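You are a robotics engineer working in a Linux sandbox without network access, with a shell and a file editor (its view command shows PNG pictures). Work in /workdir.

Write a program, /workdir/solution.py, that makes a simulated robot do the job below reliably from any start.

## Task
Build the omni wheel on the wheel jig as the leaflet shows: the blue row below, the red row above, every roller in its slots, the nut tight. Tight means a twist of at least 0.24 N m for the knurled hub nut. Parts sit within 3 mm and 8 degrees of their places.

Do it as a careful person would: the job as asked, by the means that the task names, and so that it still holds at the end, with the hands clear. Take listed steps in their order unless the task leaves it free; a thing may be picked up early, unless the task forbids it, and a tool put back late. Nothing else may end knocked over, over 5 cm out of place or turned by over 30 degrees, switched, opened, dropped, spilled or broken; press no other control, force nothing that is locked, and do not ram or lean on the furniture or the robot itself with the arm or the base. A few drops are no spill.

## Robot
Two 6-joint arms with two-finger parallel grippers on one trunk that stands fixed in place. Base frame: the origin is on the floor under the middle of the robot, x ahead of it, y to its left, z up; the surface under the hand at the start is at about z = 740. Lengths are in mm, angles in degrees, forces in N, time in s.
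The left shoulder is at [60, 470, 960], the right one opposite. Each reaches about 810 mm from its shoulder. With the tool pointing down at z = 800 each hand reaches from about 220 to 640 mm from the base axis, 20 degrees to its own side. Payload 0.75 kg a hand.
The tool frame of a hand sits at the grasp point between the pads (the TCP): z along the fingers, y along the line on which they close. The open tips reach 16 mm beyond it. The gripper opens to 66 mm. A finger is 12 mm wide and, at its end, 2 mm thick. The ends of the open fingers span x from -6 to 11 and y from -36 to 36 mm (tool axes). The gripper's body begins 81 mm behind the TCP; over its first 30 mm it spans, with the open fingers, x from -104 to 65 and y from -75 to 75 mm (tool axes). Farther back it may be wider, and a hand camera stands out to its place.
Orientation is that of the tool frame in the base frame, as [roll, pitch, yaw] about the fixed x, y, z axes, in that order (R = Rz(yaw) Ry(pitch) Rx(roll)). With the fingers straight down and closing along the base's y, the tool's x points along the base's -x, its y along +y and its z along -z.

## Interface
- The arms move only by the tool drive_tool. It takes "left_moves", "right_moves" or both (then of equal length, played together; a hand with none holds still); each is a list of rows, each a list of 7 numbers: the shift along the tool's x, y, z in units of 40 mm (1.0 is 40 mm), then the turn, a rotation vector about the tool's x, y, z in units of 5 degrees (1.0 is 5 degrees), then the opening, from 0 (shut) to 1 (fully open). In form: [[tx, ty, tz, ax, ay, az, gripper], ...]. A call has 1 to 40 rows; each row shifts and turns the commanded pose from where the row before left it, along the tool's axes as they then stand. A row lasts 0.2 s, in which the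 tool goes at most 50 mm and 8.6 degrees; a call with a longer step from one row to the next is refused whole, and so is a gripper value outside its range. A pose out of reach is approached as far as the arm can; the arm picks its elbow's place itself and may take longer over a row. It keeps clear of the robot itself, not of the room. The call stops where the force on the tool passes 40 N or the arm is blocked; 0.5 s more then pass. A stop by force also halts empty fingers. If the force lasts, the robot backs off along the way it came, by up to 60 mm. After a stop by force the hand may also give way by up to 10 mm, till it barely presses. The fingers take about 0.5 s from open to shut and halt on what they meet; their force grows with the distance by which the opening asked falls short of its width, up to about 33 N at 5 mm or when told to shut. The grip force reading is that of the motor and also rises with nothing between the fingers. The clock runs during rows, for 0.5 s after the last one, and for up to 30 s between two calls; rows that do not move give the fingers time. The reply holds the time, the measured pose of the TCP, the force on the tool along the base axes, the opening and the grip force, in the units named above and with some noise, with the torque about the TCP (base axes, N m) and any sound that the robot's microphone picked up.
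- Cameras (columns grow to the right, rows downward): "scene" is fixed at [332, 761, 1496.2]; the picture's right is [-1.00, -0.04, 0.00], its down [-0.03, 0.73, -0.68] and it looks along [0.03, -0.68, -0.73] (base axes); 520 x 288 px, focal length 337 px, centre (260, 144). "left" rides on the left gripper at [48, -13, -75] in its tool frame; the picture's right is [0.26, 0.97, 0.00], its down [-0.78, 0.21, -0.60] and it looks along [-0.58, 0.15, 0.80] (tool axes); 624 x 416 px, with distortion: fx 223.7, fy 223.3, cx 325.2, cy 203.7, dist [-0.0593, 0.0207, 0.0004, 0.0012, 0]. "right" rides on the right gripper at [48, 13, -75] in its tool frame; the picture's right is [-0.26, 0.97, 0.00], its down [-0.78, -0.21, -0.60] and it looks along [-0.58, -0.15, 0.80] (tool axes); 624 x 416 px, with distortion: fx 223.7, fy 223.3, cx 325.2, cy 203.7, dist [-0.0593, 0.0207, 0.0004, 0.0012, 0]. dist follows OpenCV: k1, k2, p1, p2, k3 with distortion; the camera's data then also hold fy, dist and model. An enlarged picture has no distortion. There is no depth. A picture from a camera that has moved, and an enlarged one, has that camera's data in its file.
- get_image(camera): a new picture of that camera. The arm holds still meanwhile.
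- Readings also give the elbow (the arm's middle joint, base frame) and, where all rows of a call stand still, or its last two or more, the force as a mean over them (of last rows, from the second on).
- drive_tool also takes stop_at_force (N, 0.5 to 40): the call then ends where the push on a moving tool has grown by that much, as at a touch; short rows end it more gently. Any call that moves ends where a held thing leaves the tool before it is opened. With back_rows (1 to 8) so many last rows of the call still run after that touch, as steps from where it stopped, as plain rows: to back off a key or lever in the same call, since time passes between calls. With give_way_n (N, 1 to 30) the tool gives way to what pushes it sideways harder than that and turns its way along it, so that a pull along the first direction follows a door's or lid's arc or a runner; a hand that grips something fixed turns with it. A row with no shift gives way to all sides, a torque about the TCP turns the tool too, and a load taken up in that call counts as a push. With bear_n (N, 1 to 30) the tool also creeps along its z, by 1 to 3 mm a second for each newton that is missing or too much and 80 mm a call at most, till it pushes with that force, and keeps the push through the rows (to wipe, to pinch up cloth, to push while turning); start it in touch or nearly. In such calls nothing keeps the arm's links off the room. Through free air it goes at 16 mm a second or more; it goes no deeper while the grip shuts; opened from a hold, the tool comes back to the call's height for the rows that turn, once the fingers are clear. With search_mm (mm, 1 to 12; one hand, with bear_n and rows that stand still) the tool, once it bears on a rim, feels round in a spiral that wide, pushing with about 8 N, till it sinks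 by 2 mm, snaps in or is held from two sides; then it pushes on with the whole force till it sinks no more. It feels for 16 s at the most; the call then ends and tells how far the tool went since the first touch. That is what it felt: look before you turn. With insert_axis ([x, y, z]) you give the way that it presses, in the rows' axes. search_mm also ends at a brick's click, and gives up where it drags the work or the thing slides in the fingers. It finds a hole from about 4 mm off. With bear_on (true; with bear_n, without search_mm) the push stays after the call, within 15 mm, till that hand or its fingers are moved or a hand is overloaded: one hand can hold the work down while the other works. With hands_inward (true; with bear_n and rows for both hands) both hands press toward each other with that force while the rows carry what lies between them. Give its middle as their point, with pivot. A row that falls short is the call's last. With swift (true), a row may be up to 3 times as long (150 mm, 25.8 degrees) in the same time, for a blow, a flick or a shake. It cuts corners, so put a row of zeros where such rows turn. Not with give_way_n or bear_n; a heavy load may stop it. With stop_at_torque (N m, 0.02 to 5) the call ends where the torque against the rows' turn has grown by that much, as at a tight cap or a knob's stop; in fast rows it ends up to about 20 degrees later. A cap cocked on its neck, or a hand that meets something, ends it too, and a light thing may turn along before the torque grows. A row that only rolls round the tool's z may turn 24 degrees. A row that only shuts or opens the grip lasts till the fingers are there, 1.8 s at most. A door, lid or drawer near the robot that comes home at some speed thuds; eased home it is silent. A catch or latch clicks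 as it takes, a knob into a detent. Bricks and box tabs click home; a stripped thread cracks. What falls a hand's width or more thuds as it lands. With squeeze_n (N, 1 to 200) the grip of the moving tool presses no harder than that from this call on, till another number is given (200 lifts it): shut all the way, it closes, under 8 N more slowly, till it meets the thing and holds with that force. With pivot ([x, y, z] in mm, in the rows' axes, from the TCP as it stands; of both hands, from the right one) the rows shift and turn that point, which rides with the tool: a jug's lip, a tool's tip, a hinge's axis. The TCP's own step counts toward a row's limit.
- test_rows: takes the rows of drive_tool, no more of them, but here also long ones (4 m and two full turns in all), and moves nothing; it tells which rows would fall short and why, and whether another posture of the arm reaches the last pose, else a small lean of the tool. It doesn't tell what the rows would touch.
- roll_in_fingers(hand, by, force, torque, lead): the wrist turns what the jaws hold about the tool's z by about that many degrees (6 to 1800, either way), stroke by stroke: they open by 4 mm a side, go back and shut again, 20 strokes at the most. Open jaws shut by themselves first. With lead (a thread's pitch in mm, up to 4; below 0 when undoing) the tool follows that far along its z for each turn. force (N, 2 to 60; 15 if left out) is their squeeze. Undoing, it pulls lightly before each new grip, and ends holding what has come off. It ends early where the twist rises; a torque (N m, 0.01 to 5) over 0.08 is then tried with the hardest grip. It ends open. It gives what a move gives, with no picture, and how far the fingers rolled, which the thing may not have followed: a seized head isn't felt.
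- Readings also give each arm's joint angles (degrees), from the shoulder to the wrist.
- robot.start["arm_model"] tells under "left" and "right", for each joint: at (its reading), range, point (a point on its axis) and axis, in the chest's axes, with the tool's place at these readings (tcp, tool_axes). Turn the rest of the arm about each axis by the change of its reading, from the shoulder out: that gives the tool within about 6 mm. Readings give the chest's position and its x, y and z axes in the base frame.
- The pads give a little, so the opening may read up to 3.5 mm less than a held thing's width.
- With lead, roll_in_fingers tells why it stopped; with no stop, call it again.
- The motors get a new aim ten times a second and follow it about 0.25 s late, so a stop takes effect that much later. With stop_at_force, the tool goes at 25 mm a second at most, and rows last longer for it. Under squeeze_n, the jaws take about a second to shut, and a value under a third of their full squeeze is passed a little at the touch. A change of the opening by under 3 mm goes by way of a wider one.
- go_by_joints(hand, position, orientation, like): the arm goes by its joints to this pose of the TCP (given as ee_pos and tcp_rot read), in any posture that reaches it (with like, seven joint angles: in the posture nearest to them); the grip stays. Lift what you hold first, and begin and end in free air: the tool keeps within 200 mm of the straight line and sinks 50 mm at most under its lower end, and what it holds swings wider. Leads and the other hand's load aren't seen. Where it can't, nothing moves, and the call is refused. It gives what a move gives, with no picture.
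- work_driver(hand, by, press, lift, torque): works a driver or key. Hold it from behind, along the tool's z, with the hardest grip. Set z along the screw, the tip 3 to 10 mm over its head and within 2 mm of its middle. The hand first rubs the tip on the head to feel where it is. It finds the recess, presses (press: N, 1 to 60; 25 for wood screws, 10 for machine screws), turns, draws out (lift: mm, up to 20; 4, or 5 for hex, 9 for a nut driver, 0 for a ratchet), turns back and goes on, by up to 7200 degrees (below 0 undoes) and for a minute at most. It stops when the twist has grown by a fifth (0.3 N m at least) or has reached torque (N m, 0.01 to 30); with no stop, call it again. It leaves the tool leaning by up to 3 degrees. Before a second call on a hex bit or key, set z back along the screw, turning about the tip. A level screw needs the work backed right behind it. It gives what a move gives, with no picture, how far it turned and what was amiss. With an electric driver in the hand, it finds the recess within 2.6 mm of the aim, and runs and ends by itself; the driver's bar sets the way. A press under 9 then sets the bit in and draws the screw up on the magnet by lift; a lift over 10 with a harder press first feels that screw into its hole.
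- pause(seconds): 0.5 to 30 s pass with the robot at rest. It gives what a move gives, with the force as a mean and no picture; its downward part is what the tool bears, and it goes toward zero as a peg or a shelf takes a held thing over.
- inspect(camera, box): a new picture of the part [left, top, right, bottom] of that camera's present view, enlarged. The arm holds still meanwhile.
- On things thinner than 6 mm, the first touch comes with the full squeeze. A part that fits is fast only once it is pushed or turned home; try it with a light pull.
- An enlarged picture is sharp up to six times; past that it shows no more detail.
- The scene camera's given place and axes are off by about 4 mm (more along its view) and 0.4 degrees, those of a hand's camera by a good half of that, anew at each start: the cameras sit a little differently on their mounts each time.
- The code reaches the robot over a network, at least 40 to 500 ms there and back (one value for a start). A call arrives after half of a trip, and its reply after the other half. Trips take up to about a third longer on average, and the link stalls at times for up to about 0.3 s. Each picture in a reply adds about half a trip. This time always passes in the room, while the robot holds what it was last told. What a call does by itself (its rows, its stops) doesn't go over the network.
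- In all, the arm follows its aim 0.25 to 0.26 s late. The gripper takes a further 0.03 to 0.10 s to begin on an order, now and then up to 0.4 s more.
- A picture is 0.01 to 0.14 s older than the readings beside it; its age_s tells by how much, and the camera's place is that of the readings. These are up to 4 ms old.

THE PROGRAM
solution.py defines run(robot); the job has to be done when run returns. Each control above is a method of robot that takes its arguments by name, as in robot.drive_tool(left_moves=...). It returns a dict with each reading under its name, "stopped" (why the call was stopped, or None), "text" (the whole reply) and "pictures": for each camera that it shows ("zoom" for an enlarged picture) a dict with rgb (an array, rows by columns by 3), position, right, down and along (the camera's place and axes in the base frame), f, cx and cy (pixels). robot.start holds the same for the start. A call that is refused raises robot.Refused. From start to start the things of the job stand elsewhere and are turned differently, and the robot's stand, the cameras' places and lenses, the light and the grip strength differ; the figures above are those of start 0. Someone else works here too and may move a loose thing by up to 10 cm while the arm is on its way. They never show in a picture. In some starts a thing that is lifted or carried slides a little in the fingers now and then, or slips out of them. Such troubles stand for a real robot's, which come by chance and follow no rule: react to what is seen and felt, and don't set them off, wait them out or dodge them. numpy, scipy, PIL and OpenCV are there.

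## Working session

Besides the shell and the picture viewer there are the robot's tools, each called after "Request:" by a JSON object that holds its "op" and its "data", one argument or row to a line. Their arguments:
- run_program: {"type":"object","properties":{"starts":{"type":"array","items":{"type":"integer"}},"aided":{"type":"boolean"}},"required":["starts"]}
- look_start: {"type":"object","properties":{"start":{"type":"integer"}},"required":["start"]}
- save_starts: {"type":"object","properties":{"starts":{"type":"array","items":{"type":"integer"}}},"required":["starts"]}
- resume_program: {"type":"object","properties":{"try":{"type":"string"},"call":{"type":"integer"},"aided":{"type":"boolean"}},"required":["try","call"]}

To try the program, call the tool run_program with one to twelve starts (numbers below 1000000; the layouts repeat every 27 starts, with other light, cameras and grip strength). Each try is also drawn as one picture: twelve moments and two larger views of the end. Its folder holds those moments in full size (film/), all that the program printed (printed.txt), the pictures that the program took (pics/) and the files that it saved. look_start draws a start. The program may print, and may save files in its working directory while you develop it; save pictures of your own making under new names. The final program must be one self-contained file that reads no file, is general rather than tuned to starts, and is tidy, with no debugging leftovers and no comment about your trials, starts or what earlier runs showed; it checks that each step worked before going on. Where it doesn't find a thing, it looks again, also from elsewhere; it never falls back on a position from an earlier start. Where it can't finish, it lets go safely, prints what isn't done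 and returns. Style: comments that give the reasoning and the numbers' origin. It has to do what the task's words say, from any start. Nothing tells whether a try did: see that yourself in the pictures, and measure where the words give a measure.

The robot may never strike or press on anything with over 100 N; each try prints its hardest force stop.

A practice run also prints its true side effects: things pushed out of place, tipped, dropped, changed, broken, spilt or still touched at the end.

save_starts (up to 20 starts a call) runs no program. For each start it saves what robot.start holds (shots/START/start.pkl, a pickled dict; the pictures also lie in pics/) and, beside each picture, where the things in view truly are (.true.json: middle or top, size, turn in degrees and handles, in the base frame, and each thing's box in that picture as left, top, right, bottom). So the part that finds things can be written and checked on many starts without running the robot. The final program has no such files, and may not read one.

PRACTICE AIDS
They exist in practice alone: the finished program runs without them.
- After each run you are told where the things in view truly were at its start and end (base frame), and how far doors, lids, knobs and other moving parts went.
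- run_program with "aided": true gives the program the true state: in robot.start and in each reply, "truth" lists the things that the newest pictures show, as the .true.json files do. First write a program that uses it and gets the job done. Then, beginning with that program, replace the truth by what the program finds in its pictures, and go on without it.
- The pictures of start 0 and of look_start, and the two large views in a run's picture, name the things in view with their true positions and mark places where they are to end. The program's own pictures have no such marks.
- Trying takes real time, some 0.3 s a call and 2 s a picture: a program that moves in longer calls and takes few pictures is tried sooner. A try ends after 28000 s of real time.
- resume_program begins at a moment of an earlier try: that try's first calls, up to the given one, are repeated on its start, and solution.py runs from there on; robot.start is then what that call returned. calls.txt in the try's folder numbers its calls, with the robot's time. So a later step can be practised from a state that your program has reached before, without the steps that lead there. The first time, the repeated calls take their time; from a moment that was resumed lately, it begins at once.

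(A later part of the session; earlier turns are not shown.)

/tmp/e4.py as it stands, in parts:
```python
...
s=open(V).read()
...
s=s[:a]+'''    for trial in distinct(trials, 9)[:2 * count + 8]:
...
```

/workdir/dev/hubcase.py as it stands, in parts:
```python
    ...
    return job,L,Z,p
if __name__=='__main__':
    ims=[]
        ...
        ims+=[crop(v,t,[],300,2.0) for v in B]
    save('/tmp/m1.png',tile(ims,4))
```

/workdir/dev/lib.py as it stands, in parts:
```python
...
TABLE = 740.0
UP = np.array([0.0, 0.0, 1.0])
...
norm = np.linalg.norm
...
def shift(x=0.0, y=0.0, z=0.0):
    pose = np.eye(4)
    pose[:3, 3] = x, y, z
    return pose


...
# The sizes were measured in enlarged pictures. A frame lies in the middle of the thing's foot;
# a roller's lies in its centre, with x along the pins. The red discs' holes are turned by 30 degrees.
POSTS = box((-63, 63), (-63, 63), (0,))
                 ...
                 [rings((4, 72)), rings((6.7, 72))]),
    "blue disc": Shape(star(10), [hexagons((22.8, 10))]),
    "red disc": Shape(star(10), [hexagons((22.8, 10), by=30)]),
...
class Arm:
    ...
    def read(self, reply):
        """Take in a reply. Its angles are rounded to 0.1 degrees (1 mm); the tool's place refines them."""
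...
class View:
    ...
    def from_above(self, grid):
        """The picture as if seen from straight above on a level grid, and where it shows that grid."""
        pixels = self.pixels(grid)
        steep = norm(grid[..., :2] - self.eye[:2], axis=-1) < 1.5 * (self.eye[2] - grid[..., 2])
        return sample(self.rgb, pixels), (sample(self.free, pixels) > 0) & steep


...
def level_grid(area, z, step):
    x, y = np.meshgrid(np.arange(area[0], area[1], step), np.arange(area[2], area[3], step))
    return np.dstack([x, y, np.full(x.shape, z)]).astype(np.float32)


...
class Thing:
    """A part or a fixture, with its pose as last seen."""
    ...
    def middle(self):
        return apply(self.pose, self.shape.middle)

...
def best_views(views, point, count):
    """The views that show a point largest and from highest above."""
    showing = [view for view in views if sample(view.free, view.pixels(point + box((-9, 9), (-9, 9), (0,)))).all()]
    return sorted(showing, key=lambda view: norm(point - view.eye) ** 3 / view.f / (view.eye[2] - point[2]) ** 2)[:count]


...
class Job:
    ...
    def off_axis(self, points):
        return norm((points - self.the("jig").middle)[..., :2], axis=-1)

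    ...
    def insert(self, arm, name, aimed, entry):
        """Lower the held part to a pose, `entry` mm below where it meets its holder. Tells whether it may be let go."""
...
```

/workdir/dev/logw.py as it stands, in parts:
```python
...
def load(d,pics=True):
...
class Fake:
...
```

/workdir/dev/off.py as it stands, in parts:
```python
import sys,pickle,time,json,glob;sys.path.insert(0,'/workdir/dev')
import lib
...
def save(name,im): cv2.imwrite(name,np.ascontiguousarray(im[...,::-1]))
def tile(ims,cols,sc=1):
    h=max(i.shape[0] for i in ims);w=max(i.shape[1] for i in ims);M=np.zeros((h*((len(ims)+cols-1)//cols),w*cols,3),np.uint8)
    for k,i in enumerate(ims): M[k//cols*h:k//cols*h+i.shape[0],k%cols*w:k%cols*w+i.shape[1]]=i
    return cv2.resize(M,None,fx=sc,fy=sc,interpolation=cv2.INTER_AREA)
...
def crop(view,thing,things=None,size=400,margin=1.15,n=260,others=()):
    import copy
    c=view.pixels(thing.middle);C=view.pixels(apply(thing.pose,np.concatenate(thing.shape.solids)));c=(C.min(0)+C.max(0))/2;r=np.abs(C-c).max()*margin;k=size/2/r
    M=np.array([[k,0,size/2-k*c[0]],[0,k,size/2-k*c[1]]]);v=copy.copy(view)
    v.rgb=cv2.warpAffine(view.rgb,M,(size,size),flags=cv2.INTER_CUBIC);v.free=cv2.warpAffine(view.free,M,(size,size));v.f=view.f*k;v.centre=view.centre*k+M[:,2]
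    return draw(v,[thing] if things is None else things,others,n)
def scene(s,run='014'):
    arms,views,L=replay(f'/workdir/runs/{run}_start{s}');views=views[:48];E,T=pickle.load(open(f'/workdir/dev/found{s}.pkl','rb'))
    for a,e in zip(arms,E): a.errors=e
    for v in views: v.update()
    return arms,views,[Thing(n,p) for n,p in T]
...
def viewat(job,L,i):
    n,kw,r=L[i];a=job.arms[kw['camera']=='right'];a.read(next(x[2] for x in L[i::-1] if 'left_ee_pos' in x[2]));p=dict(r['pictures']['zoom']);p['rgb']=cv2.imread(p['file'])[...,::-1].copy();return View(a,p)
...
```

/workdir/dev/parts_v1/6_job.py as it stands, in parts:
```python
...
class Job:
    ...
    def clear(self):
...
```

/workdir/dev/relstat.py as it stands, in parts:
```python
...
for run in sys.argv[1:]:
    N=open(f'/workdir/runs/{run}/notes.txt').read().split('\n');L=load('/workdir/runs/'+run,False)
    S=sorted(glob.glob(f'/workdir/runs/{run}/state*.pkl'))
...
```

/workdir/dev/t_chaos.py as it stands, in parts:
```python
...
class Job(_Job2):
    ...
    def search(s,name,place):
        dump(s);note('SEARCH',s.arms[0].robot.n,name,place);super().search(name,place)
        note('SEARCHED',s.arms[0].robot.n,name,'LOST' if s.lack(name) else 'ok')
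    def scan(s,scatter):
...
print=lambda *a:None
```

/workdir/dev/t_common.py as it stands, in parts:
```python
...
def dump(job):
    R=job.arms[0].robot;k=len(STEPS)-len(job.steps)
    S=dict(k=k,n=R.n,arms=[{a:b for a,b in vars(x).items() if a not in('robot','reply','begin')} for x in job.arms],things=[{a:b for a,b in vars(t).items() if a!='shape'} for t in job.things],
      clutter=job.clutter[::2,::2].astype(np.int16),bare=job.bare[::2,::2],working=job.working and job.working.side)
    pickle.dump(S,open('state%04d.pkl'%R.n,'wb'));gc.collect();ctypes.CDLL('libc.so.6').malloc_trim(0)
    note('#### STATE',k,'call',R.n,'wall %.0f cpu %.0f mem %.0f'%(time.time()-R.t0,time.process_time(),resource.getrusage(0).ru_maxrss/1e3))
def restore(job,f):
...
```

Request:
{"op": "run_program", "data": {
  "starts": [0,1,3,5,9,13,15,16],
  "aided": true
}}

```text
start 0: the program ran to its end; ended at 3164 s after 1514 calls; force stops 0; side effects: blue carrier on the floor; picture: runs/029_start0/film.png
truly, at the start (base frame, mm): hexagon hub middle [304.0, 281.0, 776.0], turned -166.0 degrees; blue slotted disc middle [404.0, 200.0, 758.0], turned -85.0 degrees; blue cover disc middle [440.0, 376.0, 755.0], turned -154.0 degrees; rubber roller middle [335.0, -189.0, 751.0], turned 13.0 degrees; rubber roller middle [325.0, -128.0, 751.0], turned 175.0 degrees; rubber roller middle [591.0, -306.0, 751.0], turned 108.0 degrees; rubber roller middle [647.0, -282.0, 751.0], turned -150.0 degrees; rubber roller middle [442.0, -306.0, 751.0], turned -109.0 degrees; rubber roller middle [531.0, -40.0, 751.0], turned -123.0 degrees; red slotted disc middle [530.0, 194.0, 758.0], turned -74.0 degrees; red cover disc middle [594.0, 377.0, 751.0], turned 30.0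 degrees; rubber roller middle [616.0, -158.0, 751.0], turned 43.0 degrees; rubber roller middle [445.0, 103.0, 751.0], turned -87.0 degrees; rubber roller middle [299.0, 91.0, 751.0], turned 63.0 degrees; rubber roller middle [617.0, -47.0, 751.0], turned -172.0 degrees; rubber roller middle [720.0, -237.0, 751.0], turned 82.0 degrees
truly, at the end (base frame, mm): hexagon hub middle [446.0, -13.0, 754.0], turned 159.0 degrees; blue slotted disc middle [276.0, 233.0, 5.0], turned -32.0 degrees; blue cover disc middle [517.0, 122.0, 754.0], turned 115.0 degrees; rubber roller middle [335.0, -189.0, 751.0], turned 13.0 degrees; rubber roller middle [325.0, -128.0, 751.0], turned 175.0 degrees; rubber roller middle [591.0, -306.0, 751.0], turned 108.0 degrees; rubber roller middle [647.0, -282.0, 751.0], turned -150.0 degrees; rubber roller middle [442.0, -306.0, 751.0], turned -109.0 degrees; rubber roller middle [531.0, -40.0, 751.0], turned -123.0 degrees; red slotted disc middle [572.0, 93.0, 756.0], turned -29.0 degrees; red cover disc middle [316.0, 162.0, 748.0], turned 60.0 degrees; rubber roller middle [369.0, -60.0, 751.0], turned 90.0 degrees; rubber roller middle [445.0, 103.0, 751.0], turned -87.0 degrees; rubber roller middle [318.0, 64.0, 751.0], turned 89.0 degrees; rubber roller middle [395.0, 40.0, 751.0], turned -144.0 degrees; rubber roller middle [720.0, -237.0, 751.0], turned 82.0 degrees

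start 1: the program ran to its end; ended at 3555 s after 1525 calls; force stops 1, the hardest at 52 N; side effects: none; picture: runs/029_start1/film.png
truly, at the start (base frame, mm): hexagon hub middle [289.0, 6.0, 776.0], turned -33.0 degrees; blue slotted disc middle [419.0, 289.0, 758.0], turned -82.0 degrees; blue cover disc middle [445.0, 470.0, 754.0], turned -84.0 degrees; rubber roller middle [299.0, 230.0, 751.0], turned 46.0 degrees; rubber roller middle [473.0, -194.0, 751.0], turned -96.0 degrees; rubber roller middle [620.0, -73.0, 751.0], turned 111.0 degrees; rubber roller middle [440.0, 196.0, 751.0], turned -47.0 degrees; rubber roller middle [608.0, 158.0, 751.0], turned 44.0 degrees; rubber roller middle [654.0, -238.0, 751.0], turned -8.0 degrees; red slotted disc middle [545.0, 289.0, 758.0], turned -71.0 degrees; red cover disc middle [612.0, 479.0, 748.0], turned 131.0 degrees; rubber roller middle [516.0, 8.0, 759.0], turned -90.0 degrees; rubber roller middle [407.0, 39.0, 759.0], turned -179.0 degrees; rubber roller middle [492.0, 99.0, 761.0], turned 109.0 degrees; rubber roller middle [612.0, 91.0, 751.0], turned -126.0 degrees; rubber roller middle [543.0, 181.0, 761.0], turned 76.0 degrees
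truly, at the end (base frame, mm): hexagon hub middle [345.0, 99.0, 758.0], turned 116.0 degrees; blue slotted disc middle [483.0, 185.0, 767.0], turned 51.0 degrees; blue cover disc middle [552.0, 215.0, 755.0], turned -134.0 degrees; rubber roller middle [498.0, 243.0, 752.0], turned -174.0 degrees; rubber roller middle [473.0, -194.0, 751.0], turned -96.0 degrees; rubber roller middle [257.0, 213.0, 751.0], turned -157.0 degrees; rubber roller middle [608.0, 158.0, 751.0], turned 44.0 degrees; red slotted disc middle [562.0, 242.0, 763.0], turned -17.0 degrees; red cover disc middle [631.0, 49.0, 747.0], turned -100.0 degrees; rubber roller middle [310.0, -26.0, 751.0], turned 69.0 degrees; rubber roller middle [381.0, 199.0, 751.0], turned 158.0 degrees; rubber roller middle [525.0, 9.0, 759.0], turned 160.0 degrees; rubber roller middle [366.0, 133.0, 751.0], turned 165.0 degrees; rubber roller middle [365.0, -34.0, 751.0], turned 90.0 degrees; rubber roller middle [355.0, 4.0, 751.0], turned 134.0 degrees; brass hub washer middle [359.0, 42.0, 756.0], turned -74.0 degrees

start 3: the program ran to its end; ended at 3396 s after 1576 calls; force stops 0; side effects: none; picture: runs/029_start3/film.png
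truly, at the start (base frame, mm): hexagon hub middle [359.0, -133.0, 776.0], turned -74.0 degrees; blue slotted disc middle [436.0, 205.0, 758.0], turned -88.0 degrees; blue cover disc middle [331.0, 323.0, 748.0], turned -11.0 degrees; rubber roller middle [492.0, 7.0, 761.0], turned 180.0 degrees; rubber roller middle [640.0, -249.0, 751.0], turned -162.0 degrees; rubber roller middle [600.0, 102.0, 751.0], turned 64.0 degrees; rubber roller middle [450.0, -295.0, 751.0], turned -143.0 degrees; rubber roller middle [543.0, -5.0, 761.0], turned -144.0 degrees; rubber roller middle [362.0, -229.0, 751.0], turned 124.0 degrees; red slotted disc middle [561.0, 191.0, 758.0], turned -77.0 degrees; red cover disc middle [502.0, 381.0, 751.0], turned 157.0 degrees; rubber roller middle [609.0, -107.0, 751.0], turned -65.0 degrees; rubber roller middle [585.0, -305.0, 751.0], turned -139.0 degrees; rubber roller middle [611.0, -53.0, 751.0], turned -166.0 degrees; rubber roller middle [412.0, -203.0, 759.0], turned 134.0 degrees; rubber roller middle [324.0, -17.0, 751.0], turned 160.0 degrees
truly, at the end (base frame, mm): hexagon hub middle [510.0, 45.0, 804.0], turned -31.0 degrees; blue slotted disc middle [343.0, 365.0, 745.0], turned 120.0 degrees; blue cover disc middle [328.0, 241.0, 748.0], turned 80.0 degrees; rubber roller middle [329.0, 147.0, 751.0], turned -90.0 degrees; rubber roller middle [450.0, -295.0, 751.0], turned -143.0 degrees; rubber roller middle [341.0, -74.0, 751.0], turned 90.0 degrees; rubber roller middle [362.0, -229.0, 751.0], turned 124.0 degrees; red slotted disc middle [557.0, 181.0, 759.0], turned -87.0 degrees; red cover disc middle [518.0, 149.0, 760.0], turned -123.0 degrees; rubber roller middle [412.0, -203.0, 759.0], turned 134.0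 degrees; rubber roller middle [326.0, -154.0, 751.0], turned 91.0 degrees; brass hub washer middle [415.0, 82.0, 742.0], turned -120.0 degrees; knurled hub nut middle [464.0, 45.0, 756.0], turned 86.0 degrees; thick washer middle [355.0, 477.0, 756.0], turned -90.0 degrees; thick washer middle [355.0, 533.0, 756.0], turned -90.0 degrees; washer peg board middle [355.0, 505.0, 749.0], turned -90.0 degrees
truly, parts that move: white mailer left front ear turns from 90 (shut) to 0 (open) degrees: -0 at the start, -0 to -0 on the way, -0 at the end; white mailer left inner wall turns from 90 (shut) to 0 (open) degrees: 0 at the start, 0 to 0 on the way, 0 at the end; white mailer left wall top turns from 90 (shut) to 0 (open) degrees: 0 at the start, 0 to 0 on the way, 0 at the end

start 5: the program ran to its end; ended at 3147 s after 1427 calls; force stops 0; side effects: none; picture: runs/029_start5/film.png
truly, at the start (base frame, mm): hexagon hub middle [297.0, 145.0, 776.0], turned 3.0 degrees; blue slotted disc middle [423.0, 87.0, 758.0], turned -80.0 degrees; blue cover disc middle [345.0, 268.0, 748.0], turned -49.0 degrees; rubber roller middle [551.0, -71.0, 761.0], turned 103.0 degrees; rubber roller middle [386.0, -25.0, 751.0], turned -46.0 degrees; rubber roller middle [529.0, -123.0, 751.0], turned -5.0 degrees; rubber roller middle [337.0, -141.0, 751.0], turned 163.0 degrees; rubber roller middle [416.0, -383.0, 751.0], turned -109.0 degrees; rubber roller middle [638.0, -336.0, 751.0], turned 128.0 degrees; red slotted disc middle [549.0, 91.0, 758.0], turned -69.0 degrees; red cover disc middle [583.0, 276.0, 751.0], turned 75.0 degrees; rubber roller middle [538.0, -382.0, 751.0], turned -77.0 degrees; rubber roller middle [618.0,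 -114.0, 751.0], turned -169.0 degrees; rubber roller middle [277.0, -191.0, 751.0], turned -9.0 degrees; rubber roller middle [352.0, -202.0, 751.0], turned -107.0 degrees; rubber roller middle [406.0, -102.0, 751.0], turned -96.0 degrees
truly, at the end (base frame, mm): hexagon hub middle [509.0, -55.0, 804.0], turned -90.0 degrees; blue slotted disc middle [321.0, -338.0, 745.0], turned 60.0 degrees; blue cover disc middle [320.0, 166.0, 748.0], turned 0.0 degrees; rubber roller middle [374.0, 30.0, 751.0], turned -171.0 degrees; rubber roller middle [338.0, -139.0, 751.0], turned 89.0 degrees; rubber roller middle [331.0, -75.0, 751.0], turned 89.0 degrees; rubber roller middle [394.0, -92.0, 751.0], turned 51.0 degrees; rubber roller middle [416.0, -383.0, 751.0], turned -109.0 degrees; rubber roller middle [638.0, -336.0, 751.0], turned 128.0 degrees; red slotted disc middle [549.0, 93.0, 758.0], turned -67.0 degrees; red cover disc middle [552.0, 18.0, 754.0], turned 34.0 degrees; rubber roller middle [538.0, -382.0, 751.0], turned -77.0 degrees; rubber roller middle [618.0, -114.0, 751.0], turned -169.0 degrees; rubber roller middle [431.0, 19.0, 751.0], turned -50.0 degrees; rubber roller middle [352.0, -202.0, 751.0], turned -107.0 degrees; rubber roller middle [422.0, -141.0, 751.0], turned -67.0 degrees

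start 9: the program ran to its end; ended at 3270 s after 1429 calls; force stops 0; side effects: none; picture: runs/029_start9/film.png
truly, at the start (base frame, mm): hexagon hub middle [311.0, 88.0, 776.0], turned -92.0 degrees; blue slotted disc middle [426.0, 209.0, 758.0], turned -78.0 degrees; blue cover disc middle [442.0, 394.0, 754.0], turned 85.0 degrees; rubber roller middle [612.0, 59.0, 751.0], turned -174.0 degrees; rubber roller middle [553.0, -309.0, 751.0], turned 145.0 degrees; rubber roller middle [371.0, 41.0, 751.0], turned -58.0 degrees; rubber roller middle [480.0, -204.0, 759.0], turned 178.0 degrees; rubber roller middle [662.0, -274.0, 751.0], turned -42.0 degrees; rubber roller middle [436.0, -156.0, 759.0], turned -40.0 degrees; red slotted disc middle [552.0, 217.0, 758.0], turned -67.0 degrees; red cover disc middle [593.0, 370.0, 754.0], turned -34.0 degrees; rubber roller middle [619.0, -14.0, 751.0], turned 20.0 degrees; rubber roller middle [320.0, -284.0, 751.0], turned -63.0 degrees; rubber roller middle [312.0, -80.0, 751.0], turned 126.0 degrees; rubber roller middle [429.0, -280.0, 751.0], turned -161.0 degrees; rubber roller middle [616.0, -211.0, 751.0], turned -163.0 degrees
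truly, at the end (base frame, mm): hexagon hub middle [510.0, 43.0, 805.0], turned 30.0 degrees; blue slotted disc middle [510.0, 45.0, 785.0], turned 28.0 degrees; blue cover disc middle [444.0, 125.0, 754.0], turned -94.0 degrees; rubber roller middle [389.0, 111.0, 751.0], turned -165.0 degrees; rubber roller middle [407.0, 63.0, 751.0], turned -78.0 degrees; rubber roller middle [662.0, -274.0, 751.0], turned -42.0 degrees; red slotted disc middle [532.0, 80.0, 787.0], turned -7.0 degrees; red cover disc middle [529.0, 142.0, 753.0], turned -115.0 degrees; rubber roller middle [336.0, 173.0, 751.0], turned -91.0 degrees; rubber roller middle [312.0, -80.0, 751.0], turned 126.0 degrees; rubber roller middle [334.0, -146.0, 751.0], turned -90.0 degrees; rubber roller middle [475.0, -44.0, 751.0], turned -37.0 degrees; brass hub washer middle [405.0, -13.0, 756.0], turned -90.0 degrees; knurled hub nut middle [324.0, -13.0, 746.0], turned -54.0 degrees; washer stand middle [405.0, -13.0, 749.0], turned -90.0 degrees; roller board middle [490.0, -150.0, 745.0], turned -90.0 degrees

start 13: the program ran to its end; ended at 3846 s after 1557 calls; force stops 1, the hardest at 54 N; side effects: none; picture: runs/029_start13/film.png
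truly, at the start (base frame, mm): hexagon hub middle [300.0, 244.0, 776.0], turned 80.0 degrees; blue slotted disc middle [417.0, 182.0, 758.0], turned -82.0 degrees; blue cover disc middle [405.0, 374.0, 751.0], turned 64.0 degrees; rubber roller middle [509.0, -60.0, 759.0], turned -120.0 degrees; rubber roller middle [289.0, 54.0, 751.0], turned 93.0 degrees; rubber roller middle [643.0, 53.0, 751.0], turned 83.0 degrees; rubber roller middle [590.0, -293.0, 751.0], turned 49.0 degrees; rubber roller middle [305.0, 152.0, 751.0], turned -110.0 degrees; rubber roller middle [471.0, -282.0, 751.0], turned 176.0 degrees; red slotted disc middle [543.0, 182.0, 758.0], turned -71.0 degrees; red cover disc middle [560.0, 396.0, 748.0], turned -94.0 degrees; rubber roller middle [321.0, -151.0, 751.0], turned -95.0 degrees; rubber roller middle [557.0, -156.0, 759.0], turned -90.0 degrees; rubber roller middle [421.0, -18.0, 751.0], turned 78.0 degrees; rubber roller middle [405.0, 81.0, 751.0], turned 120.0 degrees; rubber roller middle [592.0, -222.0, 753.0], turned 71.0 degrees
truly, at the end (base frame, mm): hexagon hub middle [437.0, 78.0, 757.0], turned 65.0 degrees; blue slotted disc middle [316.0, 236.0, 745.0], turned -180.0 degrees; blue cover disc middle [514.0, 127.0, 767.0], turned -9.0 degrees; rubber roller middle [507.0, -60.0, 759.0], turned -119.0 degrees; rubber roller middle [341.0, 97.0, 751.0], turned 91.0 degrees; rubber roller middle [402.0, 76.0, 751.0], turned -60.0 degrees; rubber roller middle [312.0, 48.0, 751.0], turned 156.0 degrees; rubber roller middle [471.0, -282.0, 751.0], turned 176.0 degrees; red slotted disc middle [562.0, 189.0, 759.0], turned -98.0 degrees; red cover disc middle [546.0, 115.0, 756.0], turned -127.0 degrees; rubber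 roller middle [321.0, -151.0, 751.0], turned -95.0 degrees; rubber roller middle [315.0, -29.0, 751.0], turned -89.0 degrees; rubber roller middle [341.0, 152.0, 751.0], turned -89.0 degrees; brass hub washer middle [437.0, 5.0, 742.0], turned 4.0 degrees; thick washer middle [355.0, 477.0, 756.0], turned -90.0 degrees; thick washer middle [355.0, 533.0, 756.0], turned -90.0 degrees

start 15: the program ran to its end; ended at 3270 s after 1480 calls; force stops 0; side effects: none; picture: runs/029_start15/film.png
truly, at the start (base frame, mm): hexagon hub middle [353.0, 166.0, 776.0], turned -47.0 degrees; blue slotted disc middle [417.0, 282.0, 758.0], turned -82.0 degrees; blue cover disc middle [372.0, 467.0, 751.0], turned -127.0 degrees; rubber roller middle [359.0, -24.0, 751.0], turned 52.0 degrees; rubber roller middle [297.0, 285.0, 751.0], turned -50.0 degrees; rubber roller middle [287.0, -51.0, 751.0], turned 125.0 degrees; rubber roller middle [562.0, 9.0, 759.0], turned 100.0 degrees; rubber roller middle [622.0, -77.0, 751.0], turned 173.0 degrees; rubber roller middle [616.0, 118.0, 751.0], turned -167.0 degrees; red slotted disc middle [543.0, 282.0, 758.0], turned -71.0 degrees; red cover disc middle [631.0, 438.0, 748.0], turned -155.0 degrees; rubber roller middle [381.0, -153.0, 751.0], turned 6.0 degrees; rubber roller middle [292.0, -105.0, 751.0], turned -54.0 degrees; rubber roller middle [582.0, -200.0, 751.0], turned 120.0 degrees; rubber roller middle [308.0, 50.0, 751.0], turned 13.0 degrees; rubber roller middle [411.0, 171.0, 751.0], turned -8.0 degrees
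truly, at the end (base frame, mm): hexagon hub middle [510.0, 145.0, 804.0], turned -92.0 degrees; blue slotted disc middle [326.0, 356.0, 745.0], turned 180.0 degrees; blue cover disc middle [334.0, 216.0, 748.0], turned 180.0 degrees; rubber roller middle [359.0, -24.0, 751.0], turned 52.0 degrees; rubber roller middle [297.0, 285.0, 751.0], turned -50.0 degrees; rubber roller middle [395.0, 55.0, 751.0], turned 94.0 degrees; rubber roller middle [320.0, 1.0, 751.0], turned -10.0 degrees; rubber roller middle [622.0, -77.0, 751.0], turned 173.0 degrees; rubber roller middle [330.0, 102.0, 751.0], turned 90.0 degrees; red slotted disc middle [530.0, 243.0, 761.0], turned -69.0 degrees; red cover disc middle [569.0, 202.0, 757.0], turned 135.0 degrees; rubber roller middle [381.0, -153.0, 751.0], turned 6.0 degrees; rubber roller middle [292.0, -105.0, 751.0], turned -54.0 degrees; rubber roller middle [582.0, -200.0, 751.0], turned 120.0 degrees; rubber roller middle [308.0, 50.0, 751.0], turned 13.0 degrees; rubber roller middle [411.0, 171.0, 751.0], turned -8.0 degrees

start 16: the program ran to its end; ended at 2907 s after 1369 calls; force stops 2, the hardest at 40 N; side effects: none; picture: runs/029_start16/film.png
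truly, at the start (base frame, mm): hexagon hub middle [386.0, 233.0, 776.0], turned 144.0 degrees; blue slotted disc middle [364.0, 404.0, 758.0], turned -103.0 degrees; blue cover disc middle [452.0, 543.0, 755.0], turned 88.0 degrees; rubber roller middle [517.0, -163.0, 751.0], turned -143.0 degrees; rubber roller middle [319.0, 34.0, 751.0], turned 73.0 degrees; rubber roller middle [600.0, 145.0, 751.0], turned 21.0 degrees; rubber roller middle [367.0, -131.0, 751.0], turned 120.0 degrees; rubber roller middle [651.0, -167.0, 751.0], turned -122.0 degrees; rubber roller middle [287.0, 134.0, 751.0], turned -17.0 degrees; red slotted disc middle [482.0, 360.0, 758.0], turned -92.0 degrees; red cover disc middle [595.0, 490.0, 751.0], turned 23.0 degrees; rubber roller middle [602.0, 218.0, 751.0], turned 169.0 degrees; rubber roller middle [447.0, 259.0, 751.0], turned 33.0 degrees; rubber roller middle [292.0, 262.0, 751.0], turned -36.0 degrees; rubber roller middle [558.0, 129.0, 751.0], turned 174.0 degrees; rubber roller middle [615.0, 34.0, 759.0], turned 61.0 degrees
truly, at the end (base frame, mm): hexagon hub middle [510.0, 195.0, 804.0], turned -29.0 degrees; blue slotted disc middle [425.0, 227.0, 760.0], turned -30.0 degrees; blue cover disc middle [360.0, 179.0, 761.0], turned -29.0 degrees; rubber roller middle [327.0, 91.0, 751.0], turned 90.0 degrees; rubber roller middle [319.0, 34.0, 751.0], turned 73.0 degrees; rubber roller middle [376.0, 50.0, 751.0], turned -93.0 degrees; rubber roller middle [367.0, -131.0, 751.0], turned 120.0 degrees; rubber roller middle [287.0, 134.0, 751.0], turned -17.0 degrees; red slotted disc middle [338.0, 263.0, 748.0], turned 15.0 degrees; red cover disc middle [573.0, 316.0, 748.0], turned -7.0 degrees; rubber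 roller middle [602.0, 218.0, 751.0], turned 169.0 degrees; rubber roller middle [366.0, 235.0, 758.0], turned 159.0 degrees; rubber roller middle [614.0, 32.0, 759.0], turned 61.0 degrees; rubber roller middle [326.0, -35.0, 751.0], turned 130.0 degrees; brass hub washer middle [386.0, 124.0, 756.0], turned -89.0 degrees; knurled hub nut middle [381.0, -62.0, 746.0], turned 35.0 degrees
```

```bash
cd /workdir; cat > dev/chaosstat.py <<'EOF'
import sys;sys.path.insert(0,'/workdir/dev')
from off import *
import re
TN={'red cover':'red cover disc','blue cover':'blue cover disc','red disc':'red slotted disc','blue disc':'blue slotted disc','hub':'hexagon hub','nut':'knurled hub nut','washer':'brass hub washer','roller':'rubber roller'}
def vec(l): return np.array([float(x) for x in l.split('[')[1].split(']')[0].split()])
def searches(run):
    N=open(f'/workdir/runs/{run}/notes.txt').read().split('\n');out=[];cur=None;drop=None
    for l in N:
        if l.startswith('CHAOS'): drop=(vec(l),float(l.split()[-1]))
        elif l.startswith('TROUBLE'): why=l.split('[')[0].split(' ',2)[2][:38]
        elif l.startswith('SEARCH '): cur=dict(run=run,a=int(l.split()[1]),name=l.split('[')[0].split(' ',2)[2].strip(),place=vec(l),drop=drop,found=None,why=why,end=None,after='');drop=None;out.append(cur)
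        elif cur and l.startswith('found'): cur['found']=vec(l);cur['score']=float(l.split()[-1])
        elif cur and l.startswith('SEARCHED'): cur['end']=int(l.split()[1])
        elif cur and l.startswith('GAVE UP'): cur['end']=cur['end'] or int(l.split()[2])
        elif cur and l.startswith(('STUCK','FINAL')): cur['after']+=' '+l.split('[')[0].replace(cur['name'],'')
    L=load(f'/workdir/runs/{run}',False)
    for c in out:
        T={}
        for x in L[c['a']:(c['end'] or len(L))+1]:
            if x[0]=='inspect':
                tr=x[2].get('truth') or []
                for t in (tr['things'] if isinstance(tr,dict) else tr):
                    if t['name']==TN[c['name']]: T[tuple(t['centre'])]=1
        c['truth']=[np.array(t) for t in T]
        if c['name']=='roller':
            S=pickle.load(open(f'/workdir/runs/{run}/state%04d.pkl'%c['a'],'rb'));K=[t['pose'][:3,3] for t in S['things'] if t['name']=='roller']
            c['truth']=[t for t in c['truth'] if min(norm(t-k) for k in K)>12]
    return out
if __name__=='__main__':
    A=[]
    for run in sys.argv[1:]:
        S=searches(run);A+=S;print('==',run)
        for c in S:
            ok=c['found'] is not None and any(norm(t-c['found'])<6 for t in c['truth'])
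            if ok and c['drop'] and 'STUCK' not in c['after']: print(' ',c['a'],c['name'],'ok;',end='');continue
            print('\n ',c['a'],c['name'],'drop %.1f'%c['drop'][1] if c['drop'] else c['why'],'|','ok' if ok else 'LOST' if c['found'] is None else 'WRONG %s %.2f'%(c['found'].round(),c['score']),*[t.astype(int) for t in c['truth'][:1]],c['after'],end='')
        print()
    pickle.dump(A,open('/workdir/dev/cases_%s.pkl'%sys.argv[1][:3],'wb'))
EOF
OMP_NUM_THREADS=1 python3 dev/chaosstat.py 029_start{0,1,3,5,9,13,15,16}
```

```text
== 029_start0
  261 red cover ok;  308 red cover ok;
  388 blue cover drop 0.9 | WRONG [511.  49. 791.] 0.50 [516 121 754] 
  434 blue cover the fingers missed the blue cover  | WRONG [512.  49. 791.] 0.46 [516 121 754] 
  478 blue cover the fingers missed the blue cover  | WRONG [512.  50. 791.] 0.44 [516 121 754]  FINAL  False
  527 red disc drop 0.7 | WRONG [511.  49. 784.] 0.46 [545  85 781] 
  581 red disc the fingers missed the red disc  | LOST [572  93 756] 
  622 roller the roller is not where it was  | ok [299  91 751] 
  655 roller the roller is not where it was  | ok [299  91 751]  FINAL  True  745 roller ok;  799 roller ok;
  927 nut drop 0.5 | LOST   1141 roller ok;  1195 roller ok;
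  1323 washer drop 0.3 | WRONG [368.  12. 742.] 0.84 
  1404 washer drop 0.9 | LOST 
== 029_start1

  135 roller the roller is not where it was  | WRONG [660.  33. 752.] 0.56 [659  39 751] 
  398 red cover drop 0.9 | WRONG [512. 140. 791.] 0.55 [631  49 747] 
  439 red cover the fingers missed the red cover  | WRONG [511. 140. 791.] 0.52 [631  49 747] 
  481 red cover the fingers missed the red cover  | WRONG [511. 141. 791.] 0.52 [631  49 747]  FINAL  False
  526 blue cover drop 0.9 | WRONG [511. 140. 791.] 0.46 [544 219 774] 
  570 blue cover the fingers missed the blue cover  | WRONG [511. 140. 791.] 0.44 [544 219 773] 
  615 blue cover the fingers missed the blue cover  | WRONG [511. 140. 790.] 0.51 [545 219 773]  FINAL  False
  661 red disc drop 0.4 | WRONG [510. 140. 783.] 0.57 [551 244 775] 
  710 red disc drop 0.4 | WRONG [632.  43. 751.] 0.57 [562 242 763]  STUCK    782 roller ok;  850 roller ok;
  898 roller the roller is not where it was  | ok [495 225 751]  FINAL  False  963 roller ok;  1027 roller ok;
  1117 nut drop 0.3 | WRONG [390. 153. 747.] 0.65 
  1190 nut drop 1.0 | WRONG [511. 140. 846.] 0.68 
  1254 nut the nut has shifted in the fingers  | WRONG [347.  64. 753.] 0.59  FINAL  False  1301 roller ok;  1379 roller ok;
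  1457 roller stopped in row 5 (left hand): the forc | ok [498 243 752]  FINAL  False
  1499 washer the fingers missed the washer  | ok [359  42 756] 
== 029_start3

  334 red cover drop 0.2 | WRONG [524. 330. 758.] 0.75 [517 332 757] 
  379 red cover drop 0.6 | WRONG [515.  43. 791.] 0.55 [521 148 760] 
  420 red cover the fingers missed the red cover  | WRONG [515.  43. 791.] 0.55 [521 148 760]  FINAL  False
  467 blue cover drop 0.4 | WRONG [448. 227. 763.] 0.72 [441 229 762] 
  516 blue cover drop 0.1 | WRONG [463. 202. 763.] 0.73 [457 204 762]  FINAL  True
  577 red disc the red disc is not where it was  | WRONG [516.  43. 783.] 0.60 [559 179 760] 
  624 red disc drop 0.1 | WRONG [516.  42. 783.] 0.60 [559 179 760]  FINAL  True
  704 roller drop 0.4 | WRONG [395.  35. 752.] 0.62 [389  37 751] 
  791 roller drop 0.9 | WRONG [ 623. -130.  752.] 0.54 [ 618 -126  751]  FINAL  True
  920 roller drop 0.7 | WRONG [441.  42. 752.] 0.59 [435  45 751] 
  1010 roller drop 1.0 | WRONG [500. 107. 751.] 0.58 [494 109 751]  FINAL  True
  1137 nut drop 0.3 | WRONG [401.  65. 746.] 0.74 [395  67 746] 
  1207 nut drop 0.6 | WRONG [360.  52. 751.] 0.53 [464  45 756]  FINAL  True
  1301 roller the roller is not where it was  | WRONG [ 623. -247.  752.] 0.56 [ 618 -243  751]   1346 roller ok;
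  1468 washer the fingers missed the washer  | LOST [415  82 742] 
== 029_start5

  308 red cover drop 0.8 | WRONG [507. -51. 791.] 0.44 [549  21 772] 
  380 red cover the fingers missed the red cover  | WRONG [507. -51. 791.] 0.44 [549  22 772] 
  424 red cover the fingers missed the red cover  | WRONG [507. -50. 791.] 0.45 [549  22 772]  FINAL  False
  479 blue cover drop 0.3 | WRONG [385. 166. 755.] 0.76 [390 161 755] 
  525 blue cover drop 0.4 | WRONG [457. 109. 758.] 0.71 [462 104 758]  FINAL  True
  632 red disc drop 0.1 | WRONG [507. -50. 783.] 0.61 [550  93 758] 
  687 red disc drop 0.9 | WRONG [509. -50. 830.] 0.58 [549  93 758]  FINAL  True  766 roller ok;
  813 roller drop 0.8 | WRONG [499.  49. 751.] 0.58 [503  44 751]  FINAL  True  927 roller ok;  1001 roller ok;
  1108 nut drop 0.1 | WRONG [319.  78. 747.] 0.72 
  1158 nut stopped in row 13 (right hand): the he | WRONG [384.  37. 746.] 0.79  FINAL  True
  1258 roller the roller is not where it was  | ok [373  -7 751] 
  1313 roller drop 0.1 | WRONG [372.  -8. 751.] 0.63 [ 422 -141  751]  FINAL  True
  1401 washer drop 0.1 | WRONG [308.  11. 756.] 0.81 
== 029_start9

  300 red cover drop 0.3 | WRONG [588. 291. 761.] 0.68 [590 285 761] 
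  350 red cover drop 0.8 | WRONG [510.  50. 791.] 0.48 [531 132 753] 
  393 red cover the fingers missed the red cover  | ok [531 132 753]  FINAL  False
  465 blue cover drop 0.9 | LOST [474 106 777] 
  546 red disc drop 0.9 | WRONG [528. 148. 742.] 0.45 [535  81 784] 
  612 red disc the red disc is not where it was  | LOST [535  81 784]   705 roller ok;  789 roller ok;  914 roller ok;  963 roller ok;
  1030 nut the nut is not where it was  | WRONG [ 293. -228.  746.] 0.76 
  1075 nut drop 0.8 | WRONG [507. -30. 752.] 0.58  FINAL  True  1192 roller ok;  1245 roller ok;  1376 washer ok;
== 029_start13

  276 red cover drop 0.8 | WRONG [509.  42. 791.] 0.50 [551 111 776] 
  317 red cover the fingers missed the red cover  | WRONG [509.  42. 791.] 0.49 [551 111 776] 
  366 red cover the fingers missed the red cover  | WRONG [509.  42. 791.] 0.54 [551 112 776]  FINAL  False  415 blue cover ok;
  461 blue cover drop 0.9 | WRONG [509.  42. 790.] 0.45 [517 110 787] 
  504 blue cover the fingers missed the blue cover  | ok [517 109 786]  FINAL  False
  579 red disc drop 0.1 | WRONG [510.  41. 783.] 0.60 [561 189 759] 
  629 red disc drop 0.9 | WRONG [509.  40. 829.] 0.64 [561 189 759]  FINAL  True  707 roller ok;  752 roller ok;  850 roller ok;  941 roller ok;
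  1063 nut drop 0.5 | WRONG [440. -22. 746.] 0.71 
  1135 nut drop 1.0 | WRONG [510.  42. 846.] 0.65 
  1212 nut the nut has shifted in the fingers  | WRONG [361.  17. 752.] 0.68  FINAL  False
  1287 roller drop 0.9 | LOST [538 114 784] 
  1363 washer drop 0.2 | WRONG [397.  16. 744.] 0.76 
  1443 washer drop 0.6 | LOST 
== 029_start15

  299 red cover drop 0.8 | WRONG [509. 149. 791.] 0.47 [570 201 755] 
  351 red cover the fingers missed the red cover  | WRONG [510. 150. 791.] 0.57 [570 201 755] 
  394 red cover the fingers missed the red cover  | WRONG [510. 150. 791.] 0.48 [570 201 755]  FINAL  False  441 blue cover ok;  486 blue cover ok;
  560 red disc drop 0.3 | WRONG [510. 150. 783.] 0.62 [530 243 761] 
  609 red disc drop 0.8 | WRONG [510. 150. 784.] 0.63 [530 243 761]  FINAL  True
  687 roller drop 0.5 | WRONG [480.  65. 751.] 0.66 
  753 roller drop 0.8 | WRONG [428. 196. 751.] 0.63  FINAL  True
  852 roller drop 0.5 | LOST [396  55 752] 
  923 nut drop 0.3 | WRONG [353. 135. 747.] 0.72 
  993 nut drop 0.4 | WRONG [426. 132. 746.] 0.71  FINAL  True  1097 roller ok;  1171 roller ok;
  1274 washer drop 0.2 | WRONG [428. 103. 746.] 0.70 
  1340 washer drop 0.1 | LOST 
== 029_start16
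  258 red cover ok;
  304 red cover drop 0.3 | WRONG [509. 195. 791.] 0.52 [573 316 748] 
  348 red cover the fingers missed the red cover  | WRONG [509. 194. 791.] 0.52 [573 316 748]  FINAL  False  399 blue cover ok;
  445 blue cover drop 0.8 | WRONG [508. 194. 791.] 0.47 [534 248 782] 
  488 blue cover the fingers missed the blue cover  | WRONG [509. 194. 791.] 0.47 [535 247 782]  FINAL  False
  535 red disc drop 0.8 | WRONG [508. 194. 783.] 0.42 [497 272 773]   582 red disc ok;
  665 red disc stopped in row 4 (left hand): the forc | LOST [366 237 767]   727 roller ok;  778 roller ok;  858 roller ok;  964 roller ok;
  1091 nut drop 0.4 | WRONG [ 413. -112.  747.] 0.71 
  1140 nut drop 0.4 | WRONG [471.   8. 756.] 0.59  FINAL  True
  1204 roller the roller is not where it was  | LOST [424 250 751] 
  1309 washer drop 0.1 | WRONG [384. 123. 756.] 0.55 
```

```bash
cd /workdir; cat > dev/cases.py <<'EOF'
import sys;sys.path.insert(0,'/workdir/dev')
from off import *
def allcases(r='029'): return pickle.load(open(f'/workdir/dev/cases_{r}.pkl','rb'))
def get(s,a,r='029'): return next(c for c in allcases(r) if c['run']==f'{r}_start{s}' and c['a']==a)
_L={}
def opencase(c):
    """job after the search's wheel look, wheel views, views round the place"""
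    job=Job(Fake(None));restore(job,'/workdir/runs/%s/state%04d.pkl'%(c['run'],c['a']))
    if c['run'] not in _L: _L.clear();_L[c['run']]=load('/workdir/runs/'+c['run'],[-1])
    L=_L[c['run']];Z=[i for i in range(c['a'],(c['end'] or len(L)-1)+1) if L[i][0]=='inspect']
    W=[viewat(job,L,i) for i in Z[:5]] if job.off_axis(c['place'])<130 else []
    R=[viewat(job,L,i) for i in Z[len(W):] if L[i][2]['pictures']['zoom']['position'][2]>TABLE+205 and L[i][2]['pictures']['zoom']['f']<420]
    for a in job.arms: a.width=66
    return job,W,R[:5]
EOF
cat > /tmp/t.py <<'EOF'
import sys;sys.path.insert(0,'/workdir/dev')
from cases import *
ims=[]
for s,a in ((0,388),(0,527),(1,398),(1,526),(1,661),(3,379),(5,308),(9,350),(9,465),(9,546),(13,276),(13,461),(15,299),(16,304),(16,445),(16,535),(15,560),(3,577)):
    c=get(s,a);job,W,R=opencase(c);p=c['truth'][0];B=best_views(W+R,p,1) or W
    im=crop(B[0],Thing('red disc',shift(*p)),[],230,1.7);cv2.putText(im,'%d/%d %s'%(s,a,c['name']),(3,14),0,.5,(0,255,0),1);ims.append(im);print(s,a,len(W),len(R),len(best_views(W+R,p,9)),end='; ')
save('/tmp/m1.png',tile(ims,6))
EOF
rm -f /tmp/m1.png; OMP_NUM_THREADS=1 python3 /tmp/t.py
```

```text
0 388 5 1 4; 0 527 5 0 5; 1 398 5 0 4; 1 526 5 0 4; 1 661 5 0 3; 3 379 5 0 2; 5 308 5 5 8; 9 350 5 1 4; 9 465 5 5 9; 9 546 5 5 9; 13 276 5 0 3; 13 461 5 1 4; 15 299 5 0 4; 16 304 5 0 3; 16 445 5 0 4; 16 535 5 0 4; 15 560 5 0 4; 3 577 0 5 5; 
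```

View /tmp/m1.png

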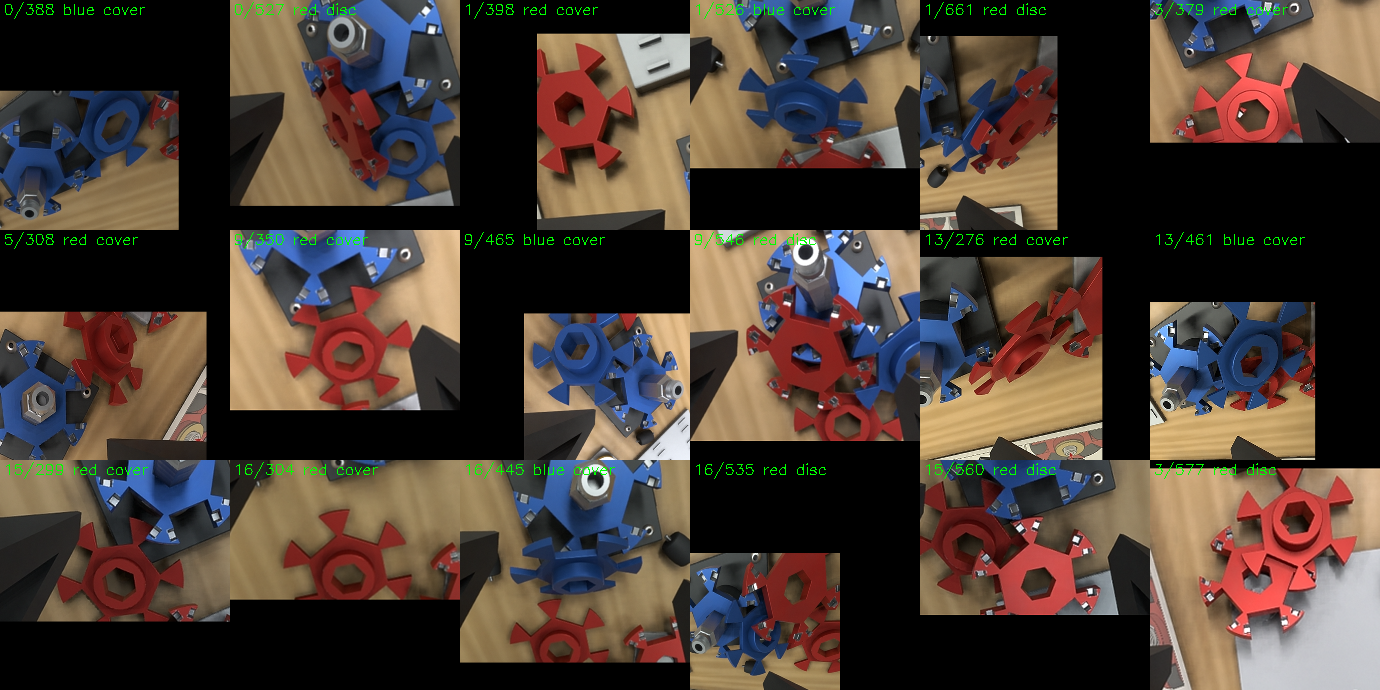

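```bash
cd /workdir; cat > /tmp/t.py <<'EOF'
import sys;sys.path.insert(0,'/workdir/dev')
from cases import *
ims=[]
for s,a in ((0,927),(0,1404),(3,1207),(3,1468),(13,1443),(15,1340),(15,852),(16,1204)):
    c=get(s,a);job,W,R=opencase(c);p=c['place'];print(s,a,c['name'],c['drop'],p,c['truth'][:1],len(W),len(R))
    g=level_grid((p[0]-170,p[0]+170,p[1]-170,p[1]+170),748,1);S=[]
    for v in R or W:
        im,ok=v.from_above(g);im=im.astype(np.float32);im[~ok]=np.nan;S.append(im)
    import warnings;warnings.simplefilter('ignore')
    im=np.nan_to_num(np.nanmedian(S,0)).astype(np.uint8)
    for t in job.things: cv2.circle(im,(t.middle[:2]-g[0,0,:2]).astype(int).tolist(),2,(0,255,0),-1)
    im=im[::-1].copy();cv2.putText(im,'%d/%d %s'%(s,a,c['name']),(3,14),0,.5,(0,255,0),1);ims.append(im)
save('/tmp/m1.png',tile(ims,4))
EOF
rm -f /tmp/m1.png; OMP_NUM_THREADS=1 python3 /tmp/t.py; for x in "15 852" "16 1204" "3 1468" "15 1340"; do set -- $x; grep -A14 "^SEARCH $2" runs/029_start$1/notes.txt | grep "examined" | head -4; echo; done
```

```text
0 927 nut (array([443.6,  39.5, 817.8]), 0.5) [481.1  42.2 863.3] [] 5 5
0 1404 washer (array([511.5,  50.8, 879.3]), 0.91) [512.7  51.4 882.6] [] 5 5
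3 1207 nut (array([470.9,  44. , 848.5]), 0.56) [491.6  43.  870. ] [array([464.,  45., 756.])] 5 5
3 1468 washer None [359.8  56.7 755.9] [array([415.,  82., 742.])] 0 5
13 1443 washer (array([475.3,  26.3, 866.4]), 0.64) [510.   42.6 881.6] [] 5 5
15 1340 washer (array([430.6, 100.2, 780.1]), 0.06) [443.7 101.3 810.1] [] 5 5
15 852 roller (array([402.1,  48.9, 813.9]), 0.5) [426.4  80.9 823. ] [array([396.,  55., 752.])] 5 5
16 1204 roller None [360. 235. 751.] [array([424., 250., 751.])] 0 5
examined 876 roller [548.9 120.0 755.8] -0.00 3
examined 901 roller [393.4 59.6 754.1] 0.18 3

examined 1230 roller [706.6 225.8 755.7] -0.28 3
examined 1241 roller [536.6 162.9 762.9] 0.09 3
examined 1250 roller [364.5 233.9 758.1] 0.16 3
examined 1260 roller [517.5 154.3 758.7] 0.03 3

examined 1494 washer [470.6 42.3 759.3] 0.40 3
examined 1503 washer [481.9 78.2 742.1] 0.28 3
examined 1513 washer [355.6 51.0 748.0] 0.37 3
examined 1523 washer [660.7 238.8 761.0] 0.14 3

examined 1367 washer [507.4 151.9 778.6] 0.27 3
examined 1395 washer [314.7 -37.9 756.0] 0.09 3
examined 1406 washer [394.9 88.2 747.9] 0.29 3
examined 1418 washer [293.7 -104.1 742.9] 0.22 3
```

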